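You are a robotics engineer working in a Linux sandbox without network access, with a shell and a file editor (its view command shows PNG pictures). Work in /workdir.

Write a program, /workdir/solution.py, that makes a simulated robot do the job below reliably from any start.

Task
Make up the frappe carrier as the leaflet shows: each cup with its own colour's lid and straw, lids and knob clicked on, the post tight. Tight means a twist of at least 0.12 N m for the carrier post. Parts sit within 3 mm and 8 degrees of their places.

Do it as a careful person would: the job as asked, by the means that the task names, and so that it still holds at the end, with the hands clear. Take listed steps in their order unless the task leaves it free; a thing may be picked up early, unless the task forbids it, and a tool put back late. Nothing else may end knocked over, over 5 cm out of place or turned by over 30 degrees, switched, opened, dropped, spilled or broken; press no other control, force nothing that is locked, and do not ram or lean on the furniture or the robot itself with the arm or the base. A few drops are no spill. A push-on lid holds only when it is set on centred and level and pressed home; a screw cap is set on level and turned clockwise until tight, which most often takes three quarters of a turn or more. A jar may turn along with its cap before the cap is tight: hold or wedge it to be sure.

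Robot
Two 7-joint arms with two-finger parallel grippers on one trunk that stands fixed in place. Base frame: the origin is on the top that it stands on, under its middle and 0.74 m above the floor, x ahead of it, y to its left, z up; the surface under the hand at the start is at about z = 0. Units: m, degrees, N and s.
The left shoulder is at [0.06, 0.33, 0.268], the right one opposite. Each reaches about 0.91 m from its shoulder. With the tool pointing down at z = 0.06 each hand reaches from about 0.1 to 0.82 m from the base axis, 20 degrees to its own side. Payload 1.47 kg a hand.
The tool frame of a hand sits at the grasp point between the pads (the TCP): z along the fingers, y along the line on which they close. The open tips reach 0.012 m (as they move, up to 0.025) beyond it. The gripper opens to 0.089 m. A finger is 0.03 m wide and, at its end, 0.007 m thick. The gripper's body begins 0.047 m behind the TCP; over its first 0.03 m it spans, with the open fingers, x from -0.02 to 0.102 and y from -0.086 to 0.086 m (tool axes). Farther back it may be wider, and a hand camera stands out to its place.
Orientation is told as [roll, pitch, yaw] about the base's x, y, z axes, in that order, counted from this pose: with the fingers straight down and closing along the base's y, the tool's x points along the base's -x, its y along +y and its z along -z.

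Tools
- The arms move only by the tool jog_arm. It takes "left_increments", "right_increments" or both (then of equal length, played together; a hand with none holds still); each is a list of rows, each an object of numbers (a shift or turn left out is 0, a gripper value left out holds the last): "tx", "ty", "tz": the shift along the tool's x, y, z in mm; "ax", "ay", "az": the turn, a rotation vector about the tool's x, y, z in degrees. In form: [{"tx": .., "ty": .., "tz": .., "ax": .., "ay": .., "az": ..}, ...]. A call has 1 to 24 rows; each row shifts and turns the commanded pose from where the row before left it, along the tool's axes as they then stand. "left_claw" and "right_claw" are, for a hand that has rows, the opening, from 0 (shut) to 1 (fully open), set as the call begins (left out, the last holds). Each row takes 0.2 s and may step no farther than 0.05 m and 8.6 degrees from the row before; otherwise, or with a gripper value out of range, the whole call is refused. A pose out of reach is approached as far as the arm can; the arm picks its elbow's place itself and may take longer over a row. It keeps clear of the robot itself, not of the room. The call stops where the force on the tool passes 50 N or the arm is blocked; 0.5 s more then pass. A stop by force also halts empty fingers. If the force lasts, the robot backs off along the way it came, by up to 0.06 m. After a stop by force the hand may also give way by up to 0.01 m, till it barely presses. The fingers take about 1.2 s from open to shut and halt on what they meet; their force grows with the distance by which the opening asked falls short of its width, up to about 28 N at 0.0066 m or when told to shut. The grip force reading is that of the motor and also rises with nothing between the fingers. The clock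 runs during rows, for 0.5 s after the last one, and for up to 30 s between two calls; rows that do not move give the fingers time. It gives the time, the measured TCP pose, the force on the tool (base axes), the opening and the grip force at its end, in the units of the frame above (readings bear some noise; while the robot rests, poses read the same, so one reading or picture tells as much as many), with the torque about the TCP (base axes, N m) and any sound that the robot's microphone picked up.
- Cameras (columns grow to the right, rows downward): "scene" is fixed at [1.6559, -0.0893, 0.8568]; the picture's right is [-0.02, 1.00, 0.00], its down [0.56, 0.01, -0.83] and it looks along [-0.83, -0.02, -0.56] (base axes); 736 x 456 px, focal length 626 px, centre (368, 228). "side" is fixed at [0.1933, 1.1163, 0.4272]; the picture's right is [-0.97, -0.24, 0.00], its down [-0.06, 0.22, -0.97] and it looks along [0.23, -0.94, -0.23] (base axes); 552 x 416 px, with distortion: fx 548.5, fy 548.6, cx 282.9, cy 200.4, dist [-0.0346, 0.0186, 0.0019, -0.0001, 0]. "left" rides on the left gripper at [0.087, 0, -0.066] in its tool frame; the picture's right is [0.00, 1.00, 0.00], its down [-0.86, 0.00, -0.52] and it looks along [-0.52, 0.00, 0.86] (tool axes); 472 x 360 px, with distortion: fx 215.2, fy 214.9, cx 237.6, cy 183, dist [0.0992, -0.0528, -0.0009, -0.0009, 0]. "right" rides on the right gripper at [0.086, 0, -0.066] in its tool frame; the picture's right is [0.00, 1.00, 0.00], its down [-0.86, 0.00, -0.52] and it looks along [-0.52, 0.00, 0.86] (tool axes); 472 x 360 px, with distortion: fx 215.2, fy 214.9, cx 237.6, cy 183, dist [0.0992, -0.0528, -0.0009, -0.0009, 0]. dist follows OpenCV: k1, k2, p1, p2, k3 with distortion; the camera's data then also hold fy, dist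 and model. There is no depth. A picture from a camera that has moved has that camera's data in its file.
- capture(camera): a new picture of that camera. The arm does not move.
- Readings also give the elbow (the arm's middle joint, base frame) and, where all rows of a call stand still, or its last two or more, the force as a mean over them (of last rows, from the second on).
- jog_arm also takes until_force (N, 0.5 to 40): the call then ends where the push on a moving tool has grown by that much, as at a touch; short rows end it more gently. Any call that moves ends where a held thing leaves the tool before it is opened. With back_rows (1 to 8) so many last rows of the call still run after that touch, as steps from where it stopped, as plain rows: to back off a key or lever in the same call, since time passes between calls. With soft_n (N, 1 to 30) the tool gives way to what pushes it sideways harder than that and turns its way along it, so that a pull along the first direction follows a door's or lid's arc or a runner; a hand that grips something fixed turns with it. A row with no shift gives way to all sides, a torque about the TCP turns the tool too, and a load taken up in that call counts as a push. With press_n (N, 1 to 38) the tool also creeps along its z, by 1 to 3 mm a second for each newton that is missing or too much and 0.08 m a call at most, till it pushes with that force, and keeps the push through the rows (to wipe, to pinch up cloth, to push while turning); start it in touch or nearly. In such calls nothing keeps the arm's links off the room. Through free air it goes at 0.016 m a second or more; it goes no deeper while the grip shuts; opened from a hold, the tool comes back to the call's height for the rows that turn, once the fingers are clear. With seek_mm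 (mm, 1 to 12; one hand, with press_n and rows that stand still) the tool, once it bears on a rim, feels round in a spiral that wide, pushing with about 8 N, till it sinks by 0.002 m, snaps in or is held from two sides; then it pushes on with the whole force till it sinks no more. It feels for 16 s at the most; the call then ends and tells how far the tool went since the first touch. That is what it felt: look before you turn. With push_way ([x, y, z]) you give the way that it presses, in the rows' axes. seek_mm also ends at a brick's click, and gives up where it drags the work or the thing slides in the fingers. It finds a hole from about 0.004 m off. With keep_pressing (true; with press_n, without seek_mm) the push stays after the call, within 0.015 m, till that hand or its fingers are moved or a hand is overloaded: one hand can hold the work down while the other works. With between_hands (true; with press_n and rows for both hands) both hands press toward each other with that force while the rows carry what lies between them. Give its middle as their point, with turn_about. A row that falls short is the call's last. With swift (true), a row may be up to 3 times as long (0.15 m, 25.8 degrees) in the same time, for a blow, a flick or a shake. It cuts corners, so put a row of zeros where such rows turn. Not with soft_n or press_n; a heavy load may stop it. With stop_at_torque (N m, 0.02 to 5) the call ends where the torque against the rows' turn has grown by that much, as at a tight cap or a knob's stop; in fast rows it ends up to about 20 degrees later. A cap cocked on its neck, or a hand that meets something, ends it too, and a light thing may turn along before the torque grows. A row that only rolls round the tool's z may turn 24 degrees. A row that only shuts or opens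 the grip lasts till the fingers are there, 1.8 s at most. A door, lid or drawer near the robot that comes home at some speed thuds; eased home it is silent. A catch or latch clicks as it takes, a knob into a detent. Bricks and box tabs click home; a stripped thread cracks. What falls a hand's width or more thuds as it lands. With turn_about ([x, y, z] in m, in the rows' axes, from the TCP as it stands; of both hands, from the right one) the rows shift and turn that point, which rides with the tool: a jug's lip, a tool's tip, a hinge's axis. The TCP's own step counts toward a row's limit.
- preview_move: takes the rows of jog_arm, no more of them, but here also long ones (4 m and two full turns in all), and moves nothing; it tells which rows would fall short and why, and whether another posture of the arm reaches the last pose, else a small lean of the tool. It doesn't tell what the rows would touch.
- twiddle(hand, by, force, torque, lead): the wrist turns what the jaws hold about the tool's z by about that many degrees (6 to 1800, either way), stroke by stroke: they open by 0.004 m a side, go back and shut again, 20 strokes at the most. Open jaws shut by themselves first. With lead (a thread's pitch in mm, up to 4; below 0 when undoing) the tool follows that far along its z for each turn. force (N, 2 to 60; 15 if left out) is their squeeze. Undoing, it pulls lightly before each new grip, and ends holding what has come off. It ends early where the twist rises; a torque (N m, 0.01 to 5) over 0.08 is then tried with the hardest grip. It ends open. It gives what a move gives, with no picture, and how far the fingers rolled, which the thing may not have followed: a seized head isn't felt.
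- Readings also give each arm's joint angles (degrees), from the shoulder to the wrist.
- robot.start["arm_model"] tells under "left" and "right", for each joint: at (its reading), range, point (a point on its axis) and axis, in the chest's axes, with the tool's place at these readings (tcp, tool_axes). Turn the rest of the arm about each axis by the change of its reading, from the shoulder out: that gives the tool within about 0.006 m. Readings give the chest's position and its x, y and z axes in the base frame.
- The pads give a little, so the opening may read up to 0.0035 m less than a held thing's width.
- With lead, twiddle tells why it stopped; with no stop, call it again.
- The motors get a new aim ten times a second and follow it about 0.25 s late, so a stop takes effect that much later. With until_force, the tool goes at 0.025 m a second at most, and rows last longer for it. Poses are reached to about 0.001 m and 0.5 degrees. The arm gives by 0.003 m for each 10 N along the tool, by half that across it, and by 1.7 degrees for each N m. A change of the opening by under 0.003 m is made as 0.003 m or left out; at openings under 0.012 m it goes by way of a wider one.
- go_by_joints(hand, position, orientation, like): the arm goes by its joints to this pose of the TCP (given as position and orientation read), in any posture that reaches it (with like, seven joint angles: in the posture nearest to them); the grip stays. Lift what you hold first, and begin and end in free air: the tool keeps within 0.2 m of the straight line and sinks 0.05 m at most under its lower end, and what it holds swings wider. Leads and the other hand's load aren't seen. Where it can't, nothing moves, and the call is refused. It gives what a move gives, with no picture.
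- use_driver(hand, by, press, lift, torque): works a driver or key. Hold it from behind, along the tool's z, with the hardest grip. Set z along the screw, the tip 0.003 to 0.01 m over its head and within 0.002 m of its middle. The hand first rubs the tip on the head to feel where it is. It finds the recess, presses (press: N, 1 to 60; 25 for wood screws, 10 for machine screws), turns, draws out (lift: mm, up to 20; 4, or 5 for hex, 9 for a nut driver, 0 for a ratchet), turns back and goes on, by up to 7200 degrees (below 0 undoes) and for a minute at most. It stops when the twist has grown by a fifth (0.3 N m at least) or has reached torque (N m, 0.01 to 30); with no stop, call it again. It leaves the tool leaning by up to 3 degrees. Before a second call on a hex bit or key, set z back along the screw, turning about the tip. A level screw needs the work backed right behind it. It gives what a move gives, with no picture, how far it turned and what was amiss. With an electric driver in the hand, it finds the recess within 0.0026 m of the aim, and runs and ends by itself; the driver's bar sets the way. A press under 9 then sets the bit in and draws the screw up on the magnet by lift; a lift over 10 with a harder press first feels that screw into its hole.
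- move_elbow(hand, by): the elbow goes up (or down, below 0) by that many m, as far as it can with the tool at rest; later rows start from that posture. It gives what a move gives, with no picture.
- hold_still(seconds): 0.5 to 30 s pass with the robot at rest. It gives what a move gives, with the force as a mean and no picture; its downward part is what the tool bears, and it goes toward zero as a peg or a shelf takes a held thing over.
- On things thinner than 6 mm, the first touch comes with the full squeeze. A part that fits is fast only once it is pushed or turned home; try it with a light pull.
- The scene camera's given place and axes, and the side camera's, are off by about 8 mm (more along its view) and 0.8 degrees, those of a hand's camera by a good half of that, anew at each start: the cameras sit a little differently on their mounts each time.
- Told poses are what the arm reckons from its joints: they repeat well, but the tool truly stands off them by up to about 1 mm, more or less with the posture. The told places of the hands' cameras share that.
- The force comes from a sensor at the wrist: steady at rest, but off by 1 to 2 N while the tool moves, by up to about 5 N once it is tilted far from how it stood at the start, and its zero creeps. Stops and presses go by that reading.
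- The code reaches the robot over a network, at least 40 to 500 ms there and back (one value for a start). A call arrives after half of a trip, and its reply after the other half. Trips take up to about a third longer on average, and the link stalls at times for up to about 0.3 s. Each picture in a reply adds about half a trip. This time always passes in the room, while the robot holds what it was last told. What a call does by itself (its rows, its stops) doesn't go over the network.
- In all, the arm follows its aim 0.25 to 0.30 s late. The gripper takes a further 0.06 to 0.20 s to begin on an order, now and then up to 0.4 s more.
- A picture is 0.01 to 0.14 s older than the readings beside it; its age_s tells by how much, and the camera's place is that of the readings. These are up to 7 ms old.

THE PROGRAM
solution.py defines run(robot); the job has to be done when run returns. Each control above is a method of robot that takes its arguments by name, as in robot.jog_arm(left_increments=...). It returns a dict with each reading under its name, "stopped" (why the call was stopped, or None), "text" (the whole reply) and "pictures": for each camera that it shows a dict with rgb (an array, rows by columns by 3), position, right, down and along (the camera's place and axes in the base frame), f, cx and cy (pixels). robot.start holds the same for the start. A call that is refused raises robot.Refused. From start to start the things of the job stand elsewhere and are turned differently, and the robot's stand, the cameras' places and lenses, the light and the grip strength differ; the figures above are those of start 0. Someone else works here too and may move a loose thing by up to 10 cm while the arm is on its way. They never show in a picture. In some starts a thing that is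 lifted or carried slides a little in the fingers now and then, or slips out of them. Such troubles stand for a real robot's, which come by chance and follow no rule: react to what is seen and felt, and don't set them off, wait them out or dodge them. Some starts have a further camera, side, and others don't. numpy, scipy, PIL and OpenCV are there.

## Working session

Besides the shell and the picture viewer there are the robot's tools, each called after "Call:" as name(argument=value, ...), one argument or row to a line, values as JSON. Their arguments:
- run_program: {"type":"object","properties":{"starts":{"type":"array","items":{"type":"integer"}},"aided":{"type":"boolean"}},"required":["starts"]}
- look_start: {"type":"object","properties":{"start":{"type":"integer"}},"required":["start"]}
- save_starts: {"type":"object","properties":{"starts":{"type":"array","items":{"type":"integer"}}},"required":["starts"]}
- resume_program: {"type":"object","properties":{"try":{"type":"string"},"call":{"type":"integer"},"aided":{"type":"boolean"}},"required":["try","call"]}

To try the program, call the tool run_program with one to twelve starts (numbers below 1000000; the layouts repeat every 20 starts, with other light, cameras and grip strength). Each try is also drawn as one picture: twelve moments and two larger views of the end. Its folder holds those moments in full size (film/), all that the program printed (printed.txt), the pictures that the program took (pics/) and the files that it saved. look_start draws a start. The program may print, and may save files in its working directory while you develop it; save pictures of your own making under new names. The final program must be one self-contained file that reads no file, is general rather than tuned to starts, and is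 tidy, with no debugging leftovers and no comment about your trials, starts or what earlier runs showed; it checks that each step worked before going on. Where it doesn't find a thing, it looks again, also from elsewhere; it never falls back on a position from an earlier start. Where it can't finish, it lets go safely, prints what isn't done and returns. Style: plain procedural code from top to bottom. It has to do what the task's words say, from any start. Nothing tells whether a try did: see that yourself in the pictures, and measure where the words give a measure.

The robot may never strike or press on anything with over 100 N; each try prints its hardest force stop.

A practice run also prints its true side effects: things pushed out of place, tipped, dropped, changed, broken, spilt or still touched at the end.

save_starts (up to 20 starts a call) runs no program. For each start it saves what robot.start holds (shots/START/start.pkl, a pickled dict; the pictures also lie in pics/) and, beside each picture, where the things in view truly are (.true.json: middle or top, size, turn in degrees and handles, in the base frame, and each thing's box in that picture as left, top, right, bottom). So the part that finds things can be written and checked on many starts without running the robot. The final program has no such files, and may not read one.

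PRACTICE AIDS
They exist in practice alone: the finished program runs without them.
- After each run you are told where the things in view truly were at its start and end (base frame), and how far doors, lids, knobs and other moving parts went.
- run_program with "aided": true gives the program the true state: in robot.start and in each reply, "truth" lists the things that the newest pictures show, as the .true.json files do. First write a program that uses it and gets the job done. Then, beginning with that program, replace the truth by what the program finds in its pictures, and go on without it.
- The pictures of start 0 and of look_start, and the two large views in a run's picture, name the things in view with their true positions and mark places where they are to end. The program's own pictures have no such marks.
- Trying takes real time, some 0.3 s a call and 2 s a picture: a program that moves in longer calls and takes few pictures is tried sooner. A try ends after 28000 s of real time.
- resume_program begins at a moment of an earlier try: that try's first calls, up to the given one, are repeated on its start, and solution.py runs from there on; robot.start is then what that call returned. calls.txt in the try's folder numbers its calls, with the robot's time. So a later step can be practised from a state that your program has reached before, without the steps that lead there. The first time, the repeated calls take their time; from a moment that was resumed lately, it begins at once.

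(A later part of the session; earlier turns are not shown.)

```bash
cd /workdir; cat src/b_see.py
```

```text
# ---------------------------------------------------------------- pictures

def make_view(hand, picture, tool, gap):
    """An undistorted picture with its field of edge directions and the pose that it was taken from."""
    lens = np.array([[picture['f'], 0, picture['cx']], [0, picture.get('fy', picture['f']), picture['cy']], [0, 0, 1]])
    rows, columns = picture['rgb'].shape[:2]
    u, v = cv2.initUndistortRectifyMap(lens, np.array(picture.get('dist', np.zeros(5)), float), None, lens,
                                       (columns, rows), cv2.CV_32FC1)
    image = cv2.remap(picture['rgb'].astype(np.float32), u, v, cv2.INTER_CUBIC, borderMode=cv2.BORDER_REPLICATE)
    image = cv2.GaussianBlur(image, (0, 0), 0.7)
    du, dv = cv2.Sobel(image, -1, 1, 0) / 8, cv2.Sobel(image, -1, 0, 1) / 8
    uu, vv, uv = (du * du).sum(2), (dv * dv).sum(2), (du * dv).sum(2)
    edges = cv2.GaussianBlur(np.stack([uu - vv, 2 * uv], 2) / (uu + vv + 40)[..., None], (0, 0), 0.7)
    return dict(hand=hand, image=image, edges=edges, tool=tool, gap=gap, load=[], lens=lens,
                valid=(u > 2) & (v > 2) & (u < columns - 3) & (v < rows - 3), eye=np.array(picture['position'], float),
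                axes=np.stack([picture['right'], picture['down'], picture['along']], 1))


def camera(view):
    """The camera's place and axes, corrected for how it sits on its mount."""
    mount = state['mount'][view['hand']]
    return view['eye'] + view['axes'] @ mount[:3], view['axes'] @ turned(mount[3:])


def project(view, points, tangents=None):
    """Pixels of points; with tangents, also the unit normals of the curves there."""
    eye, axes = (part.astype(np.float32) for part in camera(view))
    local = (np.asarray(points, np.float32) - eye) @ axes
    flat = local[..., :2] / np.maximum(local[..., 2:], 0.005)
    pixels = flat * np.diag(view['lens'])[:2].astype(np.float32) + view['lens'][:2, 2].astype(np.float32)
    if tangents is None:
        return pixels
    along = tangents @ axes
    along = along[..., :2] - flat * along[..., 2:]
    return pixels, unit(np.stack([along[..., 1], -along[..., 0]], -1))


def sample(image, pixels, outside=0):
    return cv2.remap(image, np.ascontiguousarray(pixels, np.float32), None, cv2.INTER_LINEAR, borderValue=outside)


def cover(view, thing):
    """For each pixel, the height below which this thing is hidden by the others or by the fingers."""
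    pieces = [piece for other in parts() if other is not thing and not other['held'] for piece in slices(other)]
    pieces += [slab_corners(name) for name in ('carrier', 'rack') if things[name]['p'] is not None and name != thing['kind']]
    pieces.sort(key=lambda piece: piece[:, 2].mean())
    heights = np.full(view['valid'].shape, -0.1, np.float32)
    for piece in pieces:
        fill(heights, project(view, piece), piece[:, 2].mean() - 0.002)
    for piece in view['load'] if not thing['held'] else []:
        fill(heights, project(view, piece), 9)
    for piece in front_strip() if thing['kind'] == 'post' and not thing['held'] else []:  # It looks like a post that lies.
        fill(heights, project(view, piece), 9)
    for other in parts():  # A part can't be told from what looks like it, whichever is in front.
        same_colour = thing['kind'] == 'straw' and thing['held'] and other['colour'] == thing['colour']
        both_pale = thing['kind'] in ('pot', 'post') and other['kind'] in ('pot', 'post', 'tin') and not thing['held']
        if other is not thing and not other['held'] and (same_colour or both_pale):
            fill(heights, project(view, slices(other).reshape(-1, 3)), 9)
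    for low, high in finger_boxes(view['gap']) if view['tool'] else []:
        corners = np.stack(np.meshgrid(*zip(low, high)), -1).reshape(-1, 3)
        if thing['held']:  # The pads' faces lie behind it.
            corners[:, 1] += np.sign(corners[:, 1]) * (0.002 + 0.15 * view['gap'] * (corners[:, 0] < 0))
        fill(heights, project(view, view['tool'][0] + corners @ view['tool'][1].T), 9)
    heights[~view['valid']] = 9
    return cv2.dilate(heights, np.ones((5, 5), np.uint8))


# ---------------------------------------------------------------- models of what the camera sees

@functools.lru_cache(None)
def solid_model(kind, count):
    """About count points on the rings and sides of a part, then a few on its faces for their paint.

    Columns: radius, height, angle, side (for points of a silhouette line), weight, and the normals of two faces.
    """
    shape, rows, paints = SHAPES[kind], [], []
    steps = np.diff(shape, axis=0)
    normals = unit(np.column_stack([steps[:, 1], -steps[:, 0]]))
    lengths = np.minimum(steps[:, 1], 14 * shape[:, 0].max())
    spacing = (2 * np.pi * shape[:, 0].sum() + 2 * lengths.sum()) / count
    for k in range(1, len(shape) - 1):
        n = max(2, round(2 * np.pi * shape[k, 0] / spacing))
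        rows += [[*shape[k], (i + 0.5) * 2 * np.pi / n, 0, PROFILES[kind][k][2], *normals[k - 1], *normals[k]] for i in range(n)]
    for k in np.flatnonzero(steps[:, 1] > 0.003):
        n = max(1, round(lengths[k] / spacing))
        rows += [[*(shape[k] + steps[k] * (i + 0.5) / n), 0, side, 1, *normals[k], *normals[k]]
                 for i in range(n) for side in (1, -1)]
    for k, row in enumerate(PROFILES[kind]):
        wall = k < len(steps) and steps[k, 1]
        spots = [(0.35, 0.3), (0.5, -0.3), (0.65, 0), (0.8, 0)] if wall else [(0.45, 0.8), (0.45, 2.9), (0.45, 5)]
        for share, angle in (spots if row[3] else []):
            rows.append([*(shape[k] + steps[k] * share), angle, 0, 1, *normals[k], *normals[k]])
            paints.append(row[3])
    return np.array(rows, np.float32), np.array(paints)


@functools.lru_cache(None)
def flat_model(kind, count):
    """Points and tangents on the edges of a flat thing in its own frame, then points for its paints."""
    if kind == 'leaflet':
        lines = [[(-0.2, s), (0.2, s)] for s in (0.0, 0.095, 0.182, 0.267, 0.297)]
        lines += [[(u, 0.095 if abs(u) == 0.1 else 0), (u, 0.267)] for u in (-0.21, -0.1, 0, 0.1, 0.21)]
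        lines = [on_leaflet(*np.transpose(line)) for line in lines]
        spots = [(on_leaflet(u, 0.045), 'grey') for u in (-0.18, -0.025, 0.02, 0.18)]
        spots += [(on_leaflet(u, s), 'grey') for u, s in ((-0.18, 0.15), (-0.08, 0.24), (0.02, 0.22), (0.08, 0.22), (0.17, 0.28))]
        spots += [(on_leaflet(u, s), 'ink')
                  for u, s in ((-0.15, 0.215), (-0.05, 0.12), (-0.108, 0.04), (0.07, 0.045), (0.13, 0.045))]
        spots += [((u, -0.015, 0), 'wood') for u in (-0.18, -0.06, 0.06, 0.18)]
    else:
        x, y, z = SLABS[kind]
        lines = [[(x - 0.015, y, z), (0.015 - x, y, z)], [(-x, y - 0.015, z), (-x, 0.015 - y, z)]]
        lines = [np.array(line) * [sign, sign, 1] for line in lines for sign in (1, -1)]
        spots = [((sign * u, sign * v, z), paint) for sign in (1, -1) for beyond, paint in ((-0.012, 'grey'), (0.012, 'wood'))
                 for share in (-0.75, -0.4, 0, 0.4, 0.75) for u, v in ((x + beyond, share * y), (share * x, y + beyond))]
    wells = WELLS if kind == 'carrier' else []
    if kind == 'carrier':
        spots = [((u, v, z), 'wood') for u in (-0.083, 0, 0.083) for v in (-0.07, 0.07)]
        spots += [((u + d, v, WELL_FLOOR + 0.002), colour) for colour, (u, v) in CUP_WELLS.items() for d in (-0.006, 0.006)]
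    spacing = (sum(np.linalg.norm(b - a) for a, b in lines) + sum(2 * np.pi * radius for _, radius in wells)) / count
    rows = []
    for a, b in lines:
        n = max(1, round(np.linalg.norm(b - a) / spacing))
        rows += [[*(a + (b - a) * (i + 0.5) / n), *unit(b - a)] for i in range(n)]
    for (u, v), radius in wells:
        n = max(2, round(2 * np.pi * radius / spacing))
        rows += [[*([u, v, z] + radius * spoke), *np.cross(spoke, UP)] for spoke in level(np.arange(n) * 2 * np.pi / n)]
    rows += [[*spot, 1, 0, 0] for spot, _ in spots]
    return np.array(rows, np.float32), np.array([paint for _, paint in spots])


def outline(kind, p, a, eye, count):
    """Model points, tangents and weights (0 where unseen) for many poses, and the paints of the last points."""
    p, a = p.astype(np.float32), a.astype(np.float32)
    if kind not in SHAPES:
        rows, paints = flat_model(kind, count)
        axes = np.stack([a, np.cross(UP, a), np.broadcast_to(UP, a.shape)], 1).astype(np.float32)
        return p[:, None] + rows[:, :3] @ axes, rows[:, 3:] @ axes, np.ones((len(p), len(rows)), np.float32), paints
    rows, paints = solid_model(kind, count)
    r, z, angle, side, plain, r1, z1, r2, z2 = rows.T
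    sight = eye.astype(np.float32) - p
    high = np.sum(sight * a, 1, keepdims=True)
    toward = sight - high * a
    far = np.linalg.norm(toward, axis=1, keepdims=True) + 1e-6
    axes = np.stack([toward / far, np.cross(a, toward / far), a], 1)
    graze = (r - z1 * (high - z) / np.maximum(r1, 1e-6)) / far
    cos = np.where(side != 0, np.clip(graze, -1, 1), np.cos(angle))
    sin = np.where(side != 0, side * np.sqrt(1 - cos * cos), np.sin(angle))
    facing, next_facing = (nr * (far * cos - r) + nz * (high - z) for nr, nz in ((r1, z1), (r2, z2)))
    first, second = facing > 0, next_facing > 0
    weight = np.where(side != 0, np.abs(graze) < 1, np.where(first & second, plain, first | second))
    weight[:, -len(paints):] *= np.clip(2.5 * facing[:, -len(paints):] / np.hypot(far, high) - 0.25, 0, 1)
    for radius, height in SHAPES[kind][1:-1].astype(np.float32):
        share = (height - z) / (high - z + 1e-7)
        beside = (r * cos * (1 - share) + share * far) ** 2 + (r * sin * (1 - share)) ** 2
        weight = weight * ~((share > 1e-4) & (share < 1) & (beside < (radius - 2e-4) ** 2))
    points = np.stack([r * cos, r * sin, z + 0 * cos], 2)
    tangents = np.where(side[:, None] != 0, np.stack([-z1 * cos, -z1 * sin, r1 + 0 * cos], 2), np.stack([-sin, cos, 0 * cos], 2))
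    return p[:, None] + points @ axes, tangents @ axes, weight.astype(np.float32), paints


def has_paint(view, pixels, name, shade=1):
    """From 0 to 1, how well the colours at these pixels agree with a paint; shade is how much darker they may be."""
    if name == 'steel':  # It mirrors the mat or the table.
        return np.maximum(has_paint(view, pixels, 'grey', shade), has_paint(view, pixels, 'wood', shade / 2))
    colours = (sample(view['image'], pixels) + 8) / (state['white'][view['hand']] + 8)
    values = cv2.cvtColor(colours.astype(np.float32), cv2.COLOR_RGB2HSV)
    values[..., 0] = (values[..., 0] + 60) % 360 - 60
    low, high = np.transpose(PAINTS[name])
    return np.clip(1 + np.minimum(values - low * (1, 1, shade), high - values) / (5, 0.08, 0.15 * shade), 0, 1).prod(-1)


def rate(thing, p, a, views, covers, count):
    """How well poses of a thing agree with the pictures (up to 1), and how many pictures' worth of it is in sight."""
    edge, sight, paint = np.zeros(len(p)), np.zeros(len(p)), {}
    for view, hidden in zip(views, covers):
        pixels, margin = (project(view, p + a * size(thing)[1] / 2), 100) if thing['kind'] in SHAPES else (project(view, p), 2000)
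        near = np.flatnonzero(np.all((pixels > -margin) & (pixels < np.add(hidden.shape[::-1], margin)), 1))
        for chunk in np.array_split(near, len(near) * count // 100000 + 1) if len(near) else []:
            points, tangents, weight, paints = outline(thing['kind'], p[chunk], a[chunk], camera(view)[0], count)
            pixels, normals = project(view, points, tangents)
            shown = weight * (sample(hidden, pixels, 9) < points[..., 2])
            n = points.shape[1] - len(paints)
            field, u, v = sample(view['edges'], pixels[:, :n]), normals[:, :n, 0], normals[:, :n, 1]
            share = shown[:, :n] / (weight[:, :n].sum(1, keepdims=True) + 1e-6)
            edge[chunk] += np.sum(share * (field[..., 0] * (u * u - v * v) + field[..., 1] * 2 * u * v), 1)
            sight[chunk] += share.sum(1)
            shade = 0.45 if np.linalg.norm(p[chunk] - view['eye'], axis=1).mean() < 0.21 else 1
            for name in set(paints):
                columns = n + np.flatnonzero(paints == name)
                colour = thing['colour'] if name == 'own' else name
                unsure = colour not in COLOURS and (thing['held'] or thing['placed'])  # It mirrors what is round it.
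                agrees = 1 if unsure else has_paint(view, pixels[:, columns], colour, shade)
                if name == 'white':  # A label is that bright only while it faces up.
                    agrees = np.maximum(agrees, a[chunk, 2:] < 0.7)
                totals = paint.setdefault(name, np.zeros((2, len(p))))
                totals[:, chunk] += np.sum(shown[:, columns] * agrees, 1), shown[:, columns].sum(1)
    doubt = sum(np.log(0.05 + 0.95 * good / (every + 1e-6)) * every / (every + 0.5) for good, every in paint.values())
    judged = sum(every / (every + 0.5) for _, every in paint.values())
    return np.exp((doubt - 0.02) / (judged + 0.03)) * (0.25 + 0.75 * edge / (sight + 0.02)), sight


def match(thing, views):
    """How well the thing's present pose agrees with the pictures, and how much of it they show."""
    score, sight = rate(thing, thing['p'][None], thing['a'][None], views, [cover(view, thing) for view in views], 100)
    return score[0], sight[0]


def coloured_spots(thing, views, covers, spots, floor, heights):
    """The spots over which the part's colour shows at one of these heights above the floor."""
    rows = np.resize(spots, (len(spots) // 1000 + 1, 1000, 2))
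    points = np.concatenate([np.dstack([rows, height_at(floor, rows) + height]) for height in heights])
    good, every = 0, 0
    for view, hidden in zip(views, covers):
        pixels = project(view, points)
        shown = sample(hidden, pixels, 9) < points[..., 2]
        good, every = good + shown * has_paint(view, pixels, thing['colour']), every + shown
    share = (good / (every + 0.5)).reshape(len(heights), -1).max(0)[:len(spots)]
    return spots[share >= 0.4 * share.max()]


def search(thing, views, spots, tipped=False, axes=None):
    """The best pose of a resting thing, evolved from first guesses with its middle over these spots."""
    covers, solid, floors = [cover(view, thing) for view in views], thing['kind'] in SHAPES, (relief(thing, 3), relief(thing))

    def any_axes(n):
        if not solid:
            return level(random.uniform(0, 2 * np.pi, n))
        lean = np.radians(random.choice([0, 20, 20, 40, 55, 70, 85, 85, 85, 90, 90, 105, 140, 180], n) * tipped)[:, None]
        return np.cos(lean) * UP + np.sin(lean) * level(random.uniform(0, 2 * np.pi, n))

    if solid:
        heights = (0.005, 0.022, 0.047, 0.07) if tipped else (size(thing)[1] * 0.6,)
        spots = coloured_spots(thing, views, covers, spots, floors[1], heights)
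        spots = np.tile(spots, (np.clip(8000 // len(spots), 1, 200) if tipped else 1, 1))
    free = [1, 1, 0] if not solid else [tipped] * 3
    xy, axes = spots, any_axes(len(spots)) if axes is None else np.broadcast_to(axes, (len(spots), 3))
    stages = [(150, 1.0), (60, 0.8), (30, 0.6), (12, 0.4), (6, 0.25), (3, 0.15)] if any(free) else [(30, 0.6), (6, 0.3)]
    for stage, (keep, spread) in enumerate(stages + [(1, 0)]):
        low, p = (np.concatenate([rest(thing, xy[i:i + 5000], axes[i:i + 5000], floor) for i in range(0, len(xy), 5000)])
                  for floor in floors)
        propped = p[:, 2] > low[:, 2] + 0.001
        p[:, 2] = np.where(random.random(len(p)) < 0.5, low[:, 2], p[:, 2]) if not stage else np.clip(z, low[:, 2], p[:, 2])
        scores, sight = rate(thing, p, axes, views, covers, (70 if stage else 30) * (1 if solid else 2))
        if tipped and stage:
            scores *= np.where(would_tip(thing, xy, axes, floors[1]), np.where(propped, 0.95, 0.8), 1)
        if thing['kind'] in ('post', 'straw'):  # It can't stand on its head.
            scores *= axes[:, 2] > -0.8
        order = np.argsort(-scores * sight / (sight + 0.3))[:5000]
        if keep == 1:
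            return scores[order[0]] * min(1, sight[order[0]] / 0.4), p[order[0]], axes[order[0]]
        niches = np.round(np.column_stack([xy[order] / 0.01, axes[order] * 2]) / spread)
        best = order[np.sort(np.unique(niches, axis=0, return_index=True)[1])[:keep]]
        brood = max(12, 400 // keep)
        noise = random.normal(size=(len(best) * brood, 6)) * spread * random.uniform(0.2, 1.5, (len(best) * brood, 1))
        noise[::brood] = 0
        xy = np.repeat(xy[best], brood, 0) + noise[:, :2] * (0.005 if solid else 0.012)
        z = np.repeat(p[best, 2], brood) + noise[:, 2] * 0.008
        axes = unit(np.repeat(axes[best], brood, 0) + noise[:, 3:] * free * (0.2 if solid else 0.08))
        if tipped and spread > 0.5:
            axes[1::3] = any_axes(len(axes[1::3]))


def edge_offsets(thing, view, hidden, reach):
    """How far the picture's edges lie from the outline (pixels), their weights, and how a shift of each point changes that."""
    (eye, axes), count = camera(view), 200 if thing['kind'] in SHAPES else 400
    points, tangents, weight, paints = outline(thing['kind'], thing['p'][None], thing['a'][None], eye, count)
    points, tangents, weight = (values[0, :-len(paints)] for values in (points, tangents, weight))
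    pixels, normals = project(view, points, tangents)
    steps = np.arange(-reach - 1, reach + 1.01, 0.5)
    strip = sample(view['image'], pixels[:, None] + steps[:, None] * normals[:, None])
    change, steps = strip[:, 2:] - strip[:, :-2], steps[2:-2]
    # The carrier's top is brighter and redder than its wells, its sides and the mat.
    strength = np.maximum(0, change @ [0.9, 0.3, -0.2]) if thing['kind'] == 'carrier' else np.linalg.norm(change, axis=2)
    before, here, after = strength[:, :-2], strength[:, 1:-1], strength[:, 2:]
    peaks = here * (here >= before) * (here >= after)
    best = np.arange(len(points)), np.argmax(np.sqrt(peaks) * np.exp(-0.8 * (steps / reach) ** 2), 1)
    offsets = steps[best[1]] + 0.25 * (before - after)[best] / np.minimum((before - 2 * here + after)[best], -1e-6)
    weight = weight * (sample(hidden, pixels[None], 9)[0] < points[:, 2]) * np.clip((peaks[best] - 3) / 9, 0, 1)
    local = (points - eye) @ axes
    depth = np.maximum(local[:, 2:], 0.005)
    slope = np.column_stack([normals, -np.sum(normals * local[:, :2] / depth, 1)]) * view['lens'][0, 0] / depth
    return points, offsets * (weight > 0), weight, slope @ axes.T


def fit(thing, views, play, reaches=(3, 2, 1.5, 1.5), axes=np.eye(3), pivot=None, mount=False):
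    """Pulls the thing's outline onto the edges in the pictures; with mount, the camera's seat is fitted too.

    play is how far the thing may be off: along the axes, then round them (radians) about the pivot.
    A part may also look a little thicker or thinner than it is.
    """
    pivot = thing['p'] if pivot is None else pivot
    stiffness = 1 / np.r_[play, 3e-4 if thing['kind'] in SHAPES else 1e-6, [0.008] * 3 + [0.01] * 3 if mount else []] ** 2
    moved = np.r_[np.zeros(7), state['mount'][views[0]['hand']] if mount else []]
    for reach in reaches:
        rows, offsets, weights = [], [], []
        for view in views:
            points, offset, weight, slope = edge_offsets(thing, view, cover(view, thing), reach)
            eye, seat = camera(view)
            outward = unit(np.cross(np.cross(thing['a'], points - thing['p']), thing['a']))
            columns = [slope @ axes, np.cross(points - pivot, slope) @ axes, np.sum(slope * outward, 1, keepdims=True)]
            rows.append(np.hstack(columns + ([-slope @ seat, -np.cross(points - eye, slope) @ seat] if mount else [])))
            offsets.append(offset)
            weights.append(weight)
        rows, offsets, weights = np.vstack(rows), np.concatenate(offsets), np.concatenate(weights)
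        step, moved[6] = np.zeros(len(moved)), 0
        for width in (reach, reach / 2, reach / 3, reach / 3):
            weighted = rows.T * 0.5 * weights / (1 + ((offsets - rows @ step) / width) ** 2)
            step = np.linalg.solve(weighted @ rows + np.diag(stiffness), weighted @ offsets - stiffness * moved)
        moved += step
        turn = turned(axes @ step[3:6])
        thing['p'], thing['a'] = pivot + axes @ step[:3] + turn @ (thing['p'] - pivot), turn @ thing['a']
        pivot = pivot + axes @ step[:3]
        if mount:
            state['mount'][views[0]['hand']] = moved[7:].copy()


def spots_round(centre, radius, step):
    grid = np.mgrid[-radius:radius:step, -radius:radius:step].reshape(2, -1).T
    return centre[:2] + grid[np.linalg.norm(grid, axis=1) <= radius]


def list_things():
    things.clear()
    names = [(kind, kind, 'grey') for kind in ('carrier', 'mat', 'leaflet', 'rack')]
    names += [(f'{colour} {kind}', kind, colour) for kind in ('cup', 'lid', 'straw') for colour in COLOURS]
    names += [('sugar tin', 'tin', 'pink'), ('coffee tin', 'tin', 'brown'), ('knob', 'knob', 'brown'), ('post', 'post', 'steel')]
    names += [(f'milk pot {n}', 'pot', 'grey') for n in range(1, 5)]
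    for name, kind, colour in names:
        things[name] = dict(name=name, kind=kind, colour=colour, p=None, a=UP, held=None, placed=False,
                            score=0, moved=0, studied=0, faint=False, tries=0)


def balance(views):
    """Takes the bare mat in these pictures of one camera as its neutral colour."""
    mat = things['mat']
    points = mat['p'] + random.uniform([-1, -1, 1], [1, 1, 1], (1, 800, 3)) * SLABS['mat'] @ frame(mat).T
    colours = [sample(view['image'], project(view, points))[sample(cover(view, mat), project(view, points), 9) < 0]
               for view in views]
    state['white'][views[0]['hand']] = np.median(np.concatenate(colours), 0)


def find(thing, views, spots, sure=0.75):
    """The score and the best pose of a part over these spots; standing is tried first, and preferred."""
    best = search(thing, views, spots)
    for where in (spots_round(best[1], 0.016, 0.004), spots[::2]):
        if best[0] < sure:
            other = search(thing, views, where, True)
            best = other if other[0] > best[0] + 0.03 and tilt(other[2]) > 6 else best
    return best
```

```bash
cd /workdir; cat src/c_arm.py
```

```text
# ---------------------------------------------------------------- the arm and the room round it

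def call(control, **arguments):
    try:
        state['reply'] = getattr(state['robot'], control)(**arguments)
    except state['robot'].Refused as refusal:
        raise RuntimeError(f'{control} was refused: {refusal}')
    state['clicked'] |= any(sound in str(state['reply'].get('heard')) for sound in ('click', 'snap'))
    return state['reply']


def reading(name):
    return np.array(state['reply'][f"{state['hand']}_{name}"], float)


def tool_pose():
    return reading('position'), Rotation.from_euler('xyz', reading('orientation'), degrees=True).as_matrix() * [-1, 1, -1]


def shoulder(hand=None):
    start = state['robot'].start
    return np.add(start['chest position'], start['arm_model'][hand or state['hand']]['point'][0])


def chain(joints):
    """For rows of joint angles: the tool's places and axes, and a point and the direction of each joint's axis."""
    model = state['robot'].start['arm_model'][state['hand']]
    turn = np.tile(np.eye(3), (len(joints), 1, 1))
    shift = np.tile(state['robot'].start['chest position'], (len(joints), 1))
    points, axes = [], []
    for i, (point, axis) in enumerate(zip(np.array(model['point']), unit(np.array(model['axis'])))):
        points.append(turn @ point + shift)
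        axes.append(turn @ axis)
        turn = turn @ turned(np.radians(joints[:, i:i + 1] - model['at'][i]) * axis)
        shift = points[-1] - turn @ point
    return turn @ model['tcp'] + shift, turn @ np.transpose(model['tool_axes']), np.stack(points, 1), np.stack(axes, 1)


def postures(places, turns):
    """Joint angles with the elbow up for these tool poses, which of them are within easy reach, and the joints' places."""
    model = state['robot'].start['arm_model'][state['hand']]
    low, high = np.transpose(model['range'])
    joints = np.tile([0.0, 0, 0, 90, 0, 90, 0], (len(places), 1))
    wrist = places - 0.2 * turns[:, :, 2] - shoulder()
    joints[:, 0] = np.degrees(np.arctan2(wrist[:, 1], wrist[:, 0])) * model['axis'][0][2]
    _, now, _, axes = chain(joints)
    rest_of_turn = Rotation.from_matrix(turns @ now.transpose(0, 2, 1)).as_quat()
    joints[:, 6] = 2 * np.degrees(np.arctan2(np.sum(rest_of_turn[:, :3] * axes[:, 6], 1), rest_of_turn[:, 3]))
    free = [0, 1, 3, 4, 5, 6]
    for _ in range(20):
        place, now, points, axes = chain(joints)
        error = np.hstack([places - place, 0.3 * Rotation.from_matrix(turns @ now.transpose(0, 2, 1)).as_rotvec()])
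        slopes = np.concatenate([np.cross(axes, place[:, None] - points), 0.3 * axes], 2)[:, free]
        step = np.linalg.solve(slopes @ slopes.transpose(0, 2, 1) + 1e-4 * np.eye(6), slopes @ error[:, :, None])[:, :, 0]
        joints[:, free] += np.degrees(step / np.maximum(1, np.abs(step).max(1, keepdims=True) / 0.4))
        joints[:, 6] = (joints[:, 6] + 180) % 360 - 180
        joints[:, :6] = np.clip(joints[:, :6], low[:6] + 5, high[:6] - 5)
    easy = (np.linalg.norm(error, axis=1) < 0.001) & (np.linalg.norm(points[:, 5] - shoulder(), axis=1) < 0.638)
    easy &= (np.abs(joints[:, 4]) < 100) & (joints[:, 5] > 18) & (np.abs(joints[:, 6]) < 145)  # The wrist would flip over or stop.
    easy &= (joints[:, 1] > -70) & (np.linalg.norm((places - shoulder())[:, :2], axis=1) > 0.16)  # The arm would meet its own foot.
    return joints, easy, points


def box_points(boxes, spacing):
    points = []
    for a, b in np.array(boxes):
        grid = np.stack(np.meshgrid(*[np.linspace(i, j, int(abs(j - i) / spacing) + 2) for i, j in zip(a, b)]), -1).reshape(-1, 3)
        points.append(grid[np.any(np.isclose(grid, a) | np.isclose(grid, b), 1)])
    return np.concatenate(points).astype(np.float32)


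@functools.lru_cache(None)
def hand_points(gap):
    """Points on the finger tips, and on the rest of the hand, in tool axes."""
    fingers = finger_boxes(gap)
    return box_points(fingers[:4], 0.007), box_points([*fingers[4:], *HAND], 0.014)


def obstacles(skip=None):
    """Maps of the height of all that is known, widened by 2, 4, 8, 20 and 48 mm."""
    other_arm = (*shoulder(OTHER[state['hand']])[:2], 0.1, 0.9)
    heights, maps = height_map(skip, state['fixtures'] + [other_arm], 0.006), {}
    kernels = [cv2.getStructuringElement(shape, (3, 3)) for shape in (cv2.MORPH_RECT, cv2.MORPH_CROSS, cv2.MORPH_CROSS)]
    for n in range(24):
        heights = cv2.dilate(heights, kernels[n % 3])
        if 2 * n + 2 in (2, 4, 8, 20, 48):
            maps[2 * n + 2] = heights
    return maps


def headroom(heights, points):
    """For each row of points, by how much the lowest one clears the height map."""
    return (points[..., 2] - height_at(heights, points)).min(1)


def carried(points, places, turns):
    """Points in tool axes, for each of these tool poses."""
    return places[:, None].astype(np.float32) + points @ turns.transpose(0, 2, 1).astype(np.float32)


def arm_headroom(maps, joints):
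    """By how much the upper arm, the forearm and the wrist clear the things under them."""
    links = [joints[:, a] + (joints[:, b] - joints[:, a]) * share
             for a, b in ((1, 3), (3, 5), (5, 6)) for share in (0.25, 0.5, 0.75, 1)]
    return headroom(maps[48], np.stack(links, 1)) - 0.05


def sidestep(turns):
    """Where a hand stands 25 mm above its pose if it is to come down with no finger over the part."""
    y = turns[..., 1]
    return -0.025 * y * [1, 1, 0] * y[..., 2:] / np.maximum(1 - y[..., 2:] ** 2, 0.4)


def pose_costs(places, turns, gap, maps):
    """How awkward it is to come down on these tool poses: infinite where the hand would touch or the arm not reach."""
    tips, body = hand_points(round(float(gap), 3))
    costs = (1 + turns[:, 2, 2]) * 1.5 + turns[:, 2, 1] ** 2
    costs[(turns[:, 2, 2] > 0.04) | (np.abs(turns[:, 2, 1]) > 0.75)] = np.inf
    for hand, place, turn, cost in state['barred']:
        near = (np.linalg.norm((places - place) * [1, 1, 0.4], axis=1) < 0.04) & (np.sum(turns * turn, (1, 2)) > 2.7)
        costs[near & (hand == state['hand'])] += cost
    for points, least, margin, wider in ((tips, -0.001, 2, 8), (body, 0.005, 8, 20)):
        left = np.flatnonzero(np.isfinite(costs))
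        for chunk in np.array_split(left, len(left) // 300 + 1) if len(left) else []:
            world = carried(points, places[chunk], turns[chunk])
            costs[chunk] += np.where(headroom(maps[margin], world) < least, np.inf, 0.5 * (headroom(maps[wider], world) < least))
    rolled = np.flatnonzero(np.isfinite(costs) & (np.abs(turns[:, 2, 1]) > 0.15))
    if len(rolled):
        world = carried(body, places[rolled] + sidestep(turns[rolled]) + 0.025 * UP, turns[rolled])
        costs[rolled[headroom(maps[4], world) < 0]] = np.inf
    left = np.flatnonzero(np.isfinite(costs))
    if len(left):
        joints, easy, points = postures(places[left], turns[left])
        room = arm_headroom(maps, points)
        easy &= (room > 0) & (np.linalg.norm(points[:, 5] + 0.07 * UP - shoulder(), axis=1) < 0.642)
        strain = 0.3 * (joints[:, 6] / 145) ** 4 + 0.2 * (joints[:, 4] / 90) ** 2 + np.maximum(0, 35 - joints[:, 5]) / 60
        costs[left] += np.where(easy, strain + 15 * np.maximum(0, 0.035 - room), np.inf)
    return costs


def tool_poses(p, a, feet, axes):
    """For each way of holding a part (its foot and axis in tool axes), 24 tool poses round the part at p, a."""
    spokes = rings(np.array([[1.0, 0]]), a, 24)[0]
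    part = np.stack([spokes, np.cross(a, spokes), np.broadcast_to(a, spokes.shape)], 2)
    radial = unit(np.cross([1e-4, -1, 0], axes))
    turns = part @ np.stack([radial, np.cross(axes, radial), axes], 1)[:, None]
    return (p - (turns @ feet[:, None, :, None])[..., 0]).reshape(-1, 3), turns.reshape(-1, 3, 3)


def load():
    """The part in the hand, with its pose brought up to date; None if the hand is empty."""
    for thing in parts():
        if thing['held']:
            place, turn = tool_pose()
            thing['p'], thing['a'] = place + turn @ thing['held'][0], turn @ thing['held'][1]
            return thing
    return None


def follow(poses, step=0.04, claw=None, **options):
    """Moves the tool through these poses in straight lines; tells why it was stopped, if it was."""
    rows, ends, (place, turn) = [], [], tool_pose()
    for end, end_turn in poses:
        spin = Rotation.from_matrix(turn.T @ end_turn).as_rotvec()
        count = int(max(np.linalg.norm(end - place) / step, np.degrees(np.linalg.norm(spin)) / 8)) + 1
        for i in range(count):
            shift = (end - place) / count @ turn @ turned(spin * i / count)
            rows.append(dict(zip(('tx', 'ty', 'tz', 'ax', 'ay', 'az'), np.r_[shift * 1000, np.degrees(spin) / count].tolist())))
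            ends.append(place + (end - place) * (i + 1) / count)
        place, turn = end, end_turn
    if claw is not None:
        options[state['hand'] + '_claw'] = float(np.clip(claw / FULL_GAP, 0, 1))
    for chunk in np.array_split(np.arange(len(rows)), (len(rows) - 1) // 24 + 1):
        stopped = call('jog_arm', **{state['hand'] + '_increments': [rows[i] for i in chunk]}, **options)['stopped']
        if load() and (reading('finger_gap') < 0.4 * load()['width'] or 'left the tool' in str(stopped)):
            raise RuntimeError(f"the {load()['name']} slipped out of the fingers")
        if stopped or np.linalg.norm(reading('position') - ends[chunk[-1]]) > 0.008:
            return stopped or 'it fell short'
    return None


def rise(height, **options):
    place, turn = tool_pose()
    return follow([(place + height * UP, turn)], **options)


def set_gap(gap):
    follow([tool_pose()], claw=gap)


def swing(turn, place):
    """A tool's orientation as its lean (a rotation vector) and its turn from the direction of the arm."""
    axis = np.cross(-UP, turn[:, 2])
    lean = unit(axis) * np.arctan2(np.linalg.norm(axis), -turn[2, 2])
    ahead, arm = turned(-lean) @ turn[:, 0], place - 0.2 * turn[:, 2] - shoulder()
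    heading = np.arctan2(arm[1], arm[0])
    return np.r_[lean, heading + (np.arctan2(ahead[1], ahead[0]) - heading + np.pi) % (2 * np.pi) - np.pi]


def on_top(xy):
    """How far points lie inside the part of the table between the robot and the mat's far side."""
    corners = [shoulder('left'), shoulder('right'), *slab_corners('mat')] if things['mat']['p'] is not None else None
    if corners is None:
        return np.ones(xy.shape[:-1])
    hull = cv2.convexHull(np.float32(corners)[:, :2].copy())[:, 0]
    sides = unit(np.roll(hull, -1, 0) - hull)
    return ((xy[..., None, 1] - hull[:, 1]) * sides[:, 0] - (xy[..., None, 0] - hull[:, 0]) * sides[:, 1]).min(-1)


def raise_elbow():
    """Brings the elbow back up to where the plans reckon with it."""
    elbow = postures(*(part[None] for part in tool_pose()))[2][0, 3]
    sunk = elbow[2] - reading('elbow')[2]
    if sunk > (0.004 if np.linalg.norm(elbow - reading('elbow')) > 0.07 else 0.012):
        call('move_elbow', hand=state['hand'], by=float(sunk))


def courses(ends, genes, share):
    """Level ways between two poses, and the tool's orientation on them.

    A row of genes tells how the way and the turn bend, and how far the tool's lean turns along with the tool.
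    """
    mix = np.column_stack([1 - share, share])
    straight = mix @ [np.r_[place[:2], swing(turn, place)] for place, turn in ends]
    own_lean = mix @ [end[2:5] @ turned(end[5] * UP) for end in straight[[0, -1]]]
    bent = straight[:, [0, 1, 5]] + np.sin(np.pi * np.outer(share, [1, 2, 3])) @ genes[:, :9].reshape(-1, 3, 3)
    spins = turned(bent[..., 2:] * UP)
    lean = straight[:, 2:5] + np.clip(genes[:, 9:, None], 0, 1) * ((spins @ own_lean[..., None])[..., 0] - straight[:, 2:5])
    return bent * [1, 1, 0], turned(lean) @ spins * [1, -1, -1]


def distances(paths, turns):
    """How far the hand has come on each of these ways, its turning included."""
    steps = np.linalg.norm(np.diff(paths, axis=1), axis=2) + 0.08 * np.linalg.norm(np.diff(turns, axis=1), axis=(2, 3))
    return np.pad(np.cumsum(steps, 1), ((0, 0), (1, 0)))


def lift(paths, turns, world, ends, heights):
    """Raises level ways over the things on them, but for what is too tall; a load comes down again between them."""
    needed = 0.012 - headroom(np.minimum(heights, 0.3), world).reshape(paths.shape[:2])
    needed[:, [0, -1]] = ends[0][0][2], ends[1][0][2]
    along = distances(paths, turns)
    if not load():
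        needed = np.minimum(np.maximum.accumulate(needed, 1), np.maximum.accumulate(needed[:, ::-1], 1)[:, ::-1])
    paths[..., 2] = (needed[:, None] - 1.5 * np.maximum(0, np.abs(along[:, None] - along[..., None]) - 0.025)).max(2)


def way_costs(ends, genes, points, maps):
    """For rows of genes: how long, high, tight and awkward their ways are, and how badly a load could fall on them."""
    paths, turns = courses(ends, genes, np.linspace(0, 1, 31))
    world, held = carried(points, paths.reshape(-1, 3), turns.reshape(-1, 3, 3)), load()
    lift(paths, turns, world, ends, maps[8 if held else 20])
    tight = headroom(maps[20], world).reshape(paths.shape[:2]) + paths[..., 2] < 0
    risk = 0.25 + 0.6 * tight + 0.5 * paths[..., 2]
    if held:
        axes = turns @ held['held'][1]
        centres = paths + turns @ held['held'][0] + axes * size(held)[1] / 2
        lowest = centres[..., 2] - np.abs(axes[..., 2]) * size(held)[1] / 2
        on_step = np.abs(inside('mat', centres)) < size(held)[0]
        topples = np.clip(np.maximum(0, lowest - 0.045) / 0.05 + np.maximum(0, tilt(axes) - 4) / 15 + 0.7 * on_step, 0, 1)
        if held['kind'] in ('post', 'straw'):
            topples = 0.5 + 2 * lowest
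        from_arm = np.linalg.norm((centres - shoulder())[..., :2], axis=2)
        edge = np.clip(1 - on_top(centres) / 0.15, 0, 3) + np.clip(3 - 12 * from_arm, 0, 1)
        over_things, near_things = (height_at(maps[margin], centres) > 0.012 for margin in (20, 48))
        risk += 0.5 * edge + 0.5 * over_things + topples * (1 + 2 * edge + near_things)
    along = distances(paths, turns)
    costs = np.sum(np.diff(along) * (risk[:, 1:] + risk[:, :-1]) / 2, 1)
    costs += np.sum((paths[:, [0, -1], 2] - [ends[0][0][2], ends[1][0][2]]) * risk[:, [0, -1]], 1)
    _, easy, joints = postures(paths[:, 1::4].reshape(-1, 3), turns[:, 1::4].reshape(-1, 3, 3))
    costs += 5 * (~easy | (arm_headroom(maps, joints) < 0)).reshape(len(paths), -1).mean(1)
    return costs + 100 * (height_at(maps[2], world).reshape(len(paths), 31, -1)[:, 1:].max((1, 2)) > 0.5)


def route(end, end_turn, points, spacing):
    """Poses on the best way to a pose that can be found for the hand with these points; None if there is none."""
    ends, maps = (tool_pose(), (end, end_turn)), obstacles()
    scale = np.r_[np.outer([1, 0.5, 0.3], [0.07, 0.07, 0.4]).ravel(), 0.5]
    genes = np.zeros((26, 10))
    genes[2:, :2] = np.vstack([width * level(np.arange(8) * np.pi / 4)[:, :2] for width in (0.05, 0.11, 0.2)])
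    genes[1:, 9] = bool(load())
    for spread in (1, 1, 0.7, 0.5, 0.3, 0.2, 0) if load() else (1, 0.6, 0):
        costs = way_costs(ends, genes, points[::3], maps)
        genes = genes[np.argsort(costs)[:4]]
        if costs.min() < (0.06 if load() else 0.5):
            break
        changes = spread * scale * random.normal(size=(36, 10)) * (random.random((36, 10)) < 0.6)
        genes = np.vstack([genes, np.repeat(genes, 9, 0) + changes])
    share = np.linspace(0, 1, 200)
    along = distances(*courses(ends, genes[:1], share))[0] + 1e-4 * share
    paths, turns = courses(ends, genes[:1], np.interp(np.linspace(0, along[-1], 3 * int(along[-1] / spacing) + 4), along, share))
    lift(paths, turns, carried(points, paths[0], turns[0]), ends, maps[8 if load() else 20])
    return list(zip(paths[0, ::3], turns[0, ::3])) if costs.min() < 100 else None


def travel(end, end_turn, claw=None):
    """Goes up, across and down to a pose."""
    (place, turn), held = tool_pose(), load()
    points = np.vstack(hand_points(round(float(reading('finger_gap')), 3)) + (hand_points(round(claw, 3)) if claw else ()))
    if held:  # It may slide down, and swivel a little.
        part = slices(held).reshape(-1, 3)
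        sag = np.clip(part[:, 2].max() - place[2] + finger_reach(held['width']), 0, 0.03)
        points = np.vstack([points, *((part - sag * UP - place) @ turn @ turned([[0, -0.06, 0], [0, 0.06, 0]]))]).astype(np.float32)
    spacing = 0.024 if held else 0.036
    poses = route(end, end_turn, points, spacing)
    stopped = 'there is no clear way'
    if poses:
        climb, poses = poses[0][0][2] - place[2], [*poses[1:], poses[-1], (end, end_turn)]
        stopped = rise(climb, step=spacing) if climb > 0.004 else None
    leg = 7 if max(tilt(-turn[:, 2]), tilt(-end_turn[:, 2])) > 22 else 99  # A leaning tool makes the elbow swing out.
    while poses and not stopped:
        stopped, poses = follow(poses[:leg], step=1.25 * spacing, claw=claw), poses[leg:]
        if not stopped:
            raise_elbow()
    if stopped:
        state['barred'].append((state['hand'], end, end_turn, np.inf))
    expect(stopped)


def expect(stopped):
    if stopped:
        raise RuntimeError(f'the arm was stopped: {stopped}')


def go_by_joints(place, turn):
    joints = postures(place[None], turn[None])[0][0]
    angles = Rotation.from_matrix(turn * [-1, 1, -1]).as_euler('xyz', degrees=True)
    reply = call('go_by_joints', hand=state['hand'], position=place.tolist(), orientation=angles.tolist(), like=joints.tolist())
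    expect(reply['stopped'])


def upright_tool(heading):
    """The tool pointing down with its camera on this side."""
    return turned(heading * UP) * [1, -1, -1]


def ready_pose():
    side = np.sign(shoulder()[1])
    return shoulder() * [1, 1, 0] + [0.25, -0.1 * side, 0.42], upright_tool(-0.4 * side)


def go_ready():
    """Takes the empty hand up to where it is clear of everything, and untwists the arm there."""
    try:
        travel(*ready_pose())
    except RuntimeError:
        if reading('position')[2] < 0.3:
            raise
    go_by_joints(*ready_pose())


def untwist():
    """Brings the empty arm back to its usual posture if it has drifted into another one."""
    if abs(reading('joint angles')[2]) > 85 or reading('joint angles')[5] < 0:
        go_ready()


def park():
    """Takes the hand out to its own side: the left one back over the floor, the right one over the leaflet."""
    heading = {'left': 2.2, 'right': -0.9}[state['hand']]
    go_by_joints(shoulder() * [1, 1, 0] + 0.4 * level(heading) + 0.42 * UP, upright_tool(heading))
```

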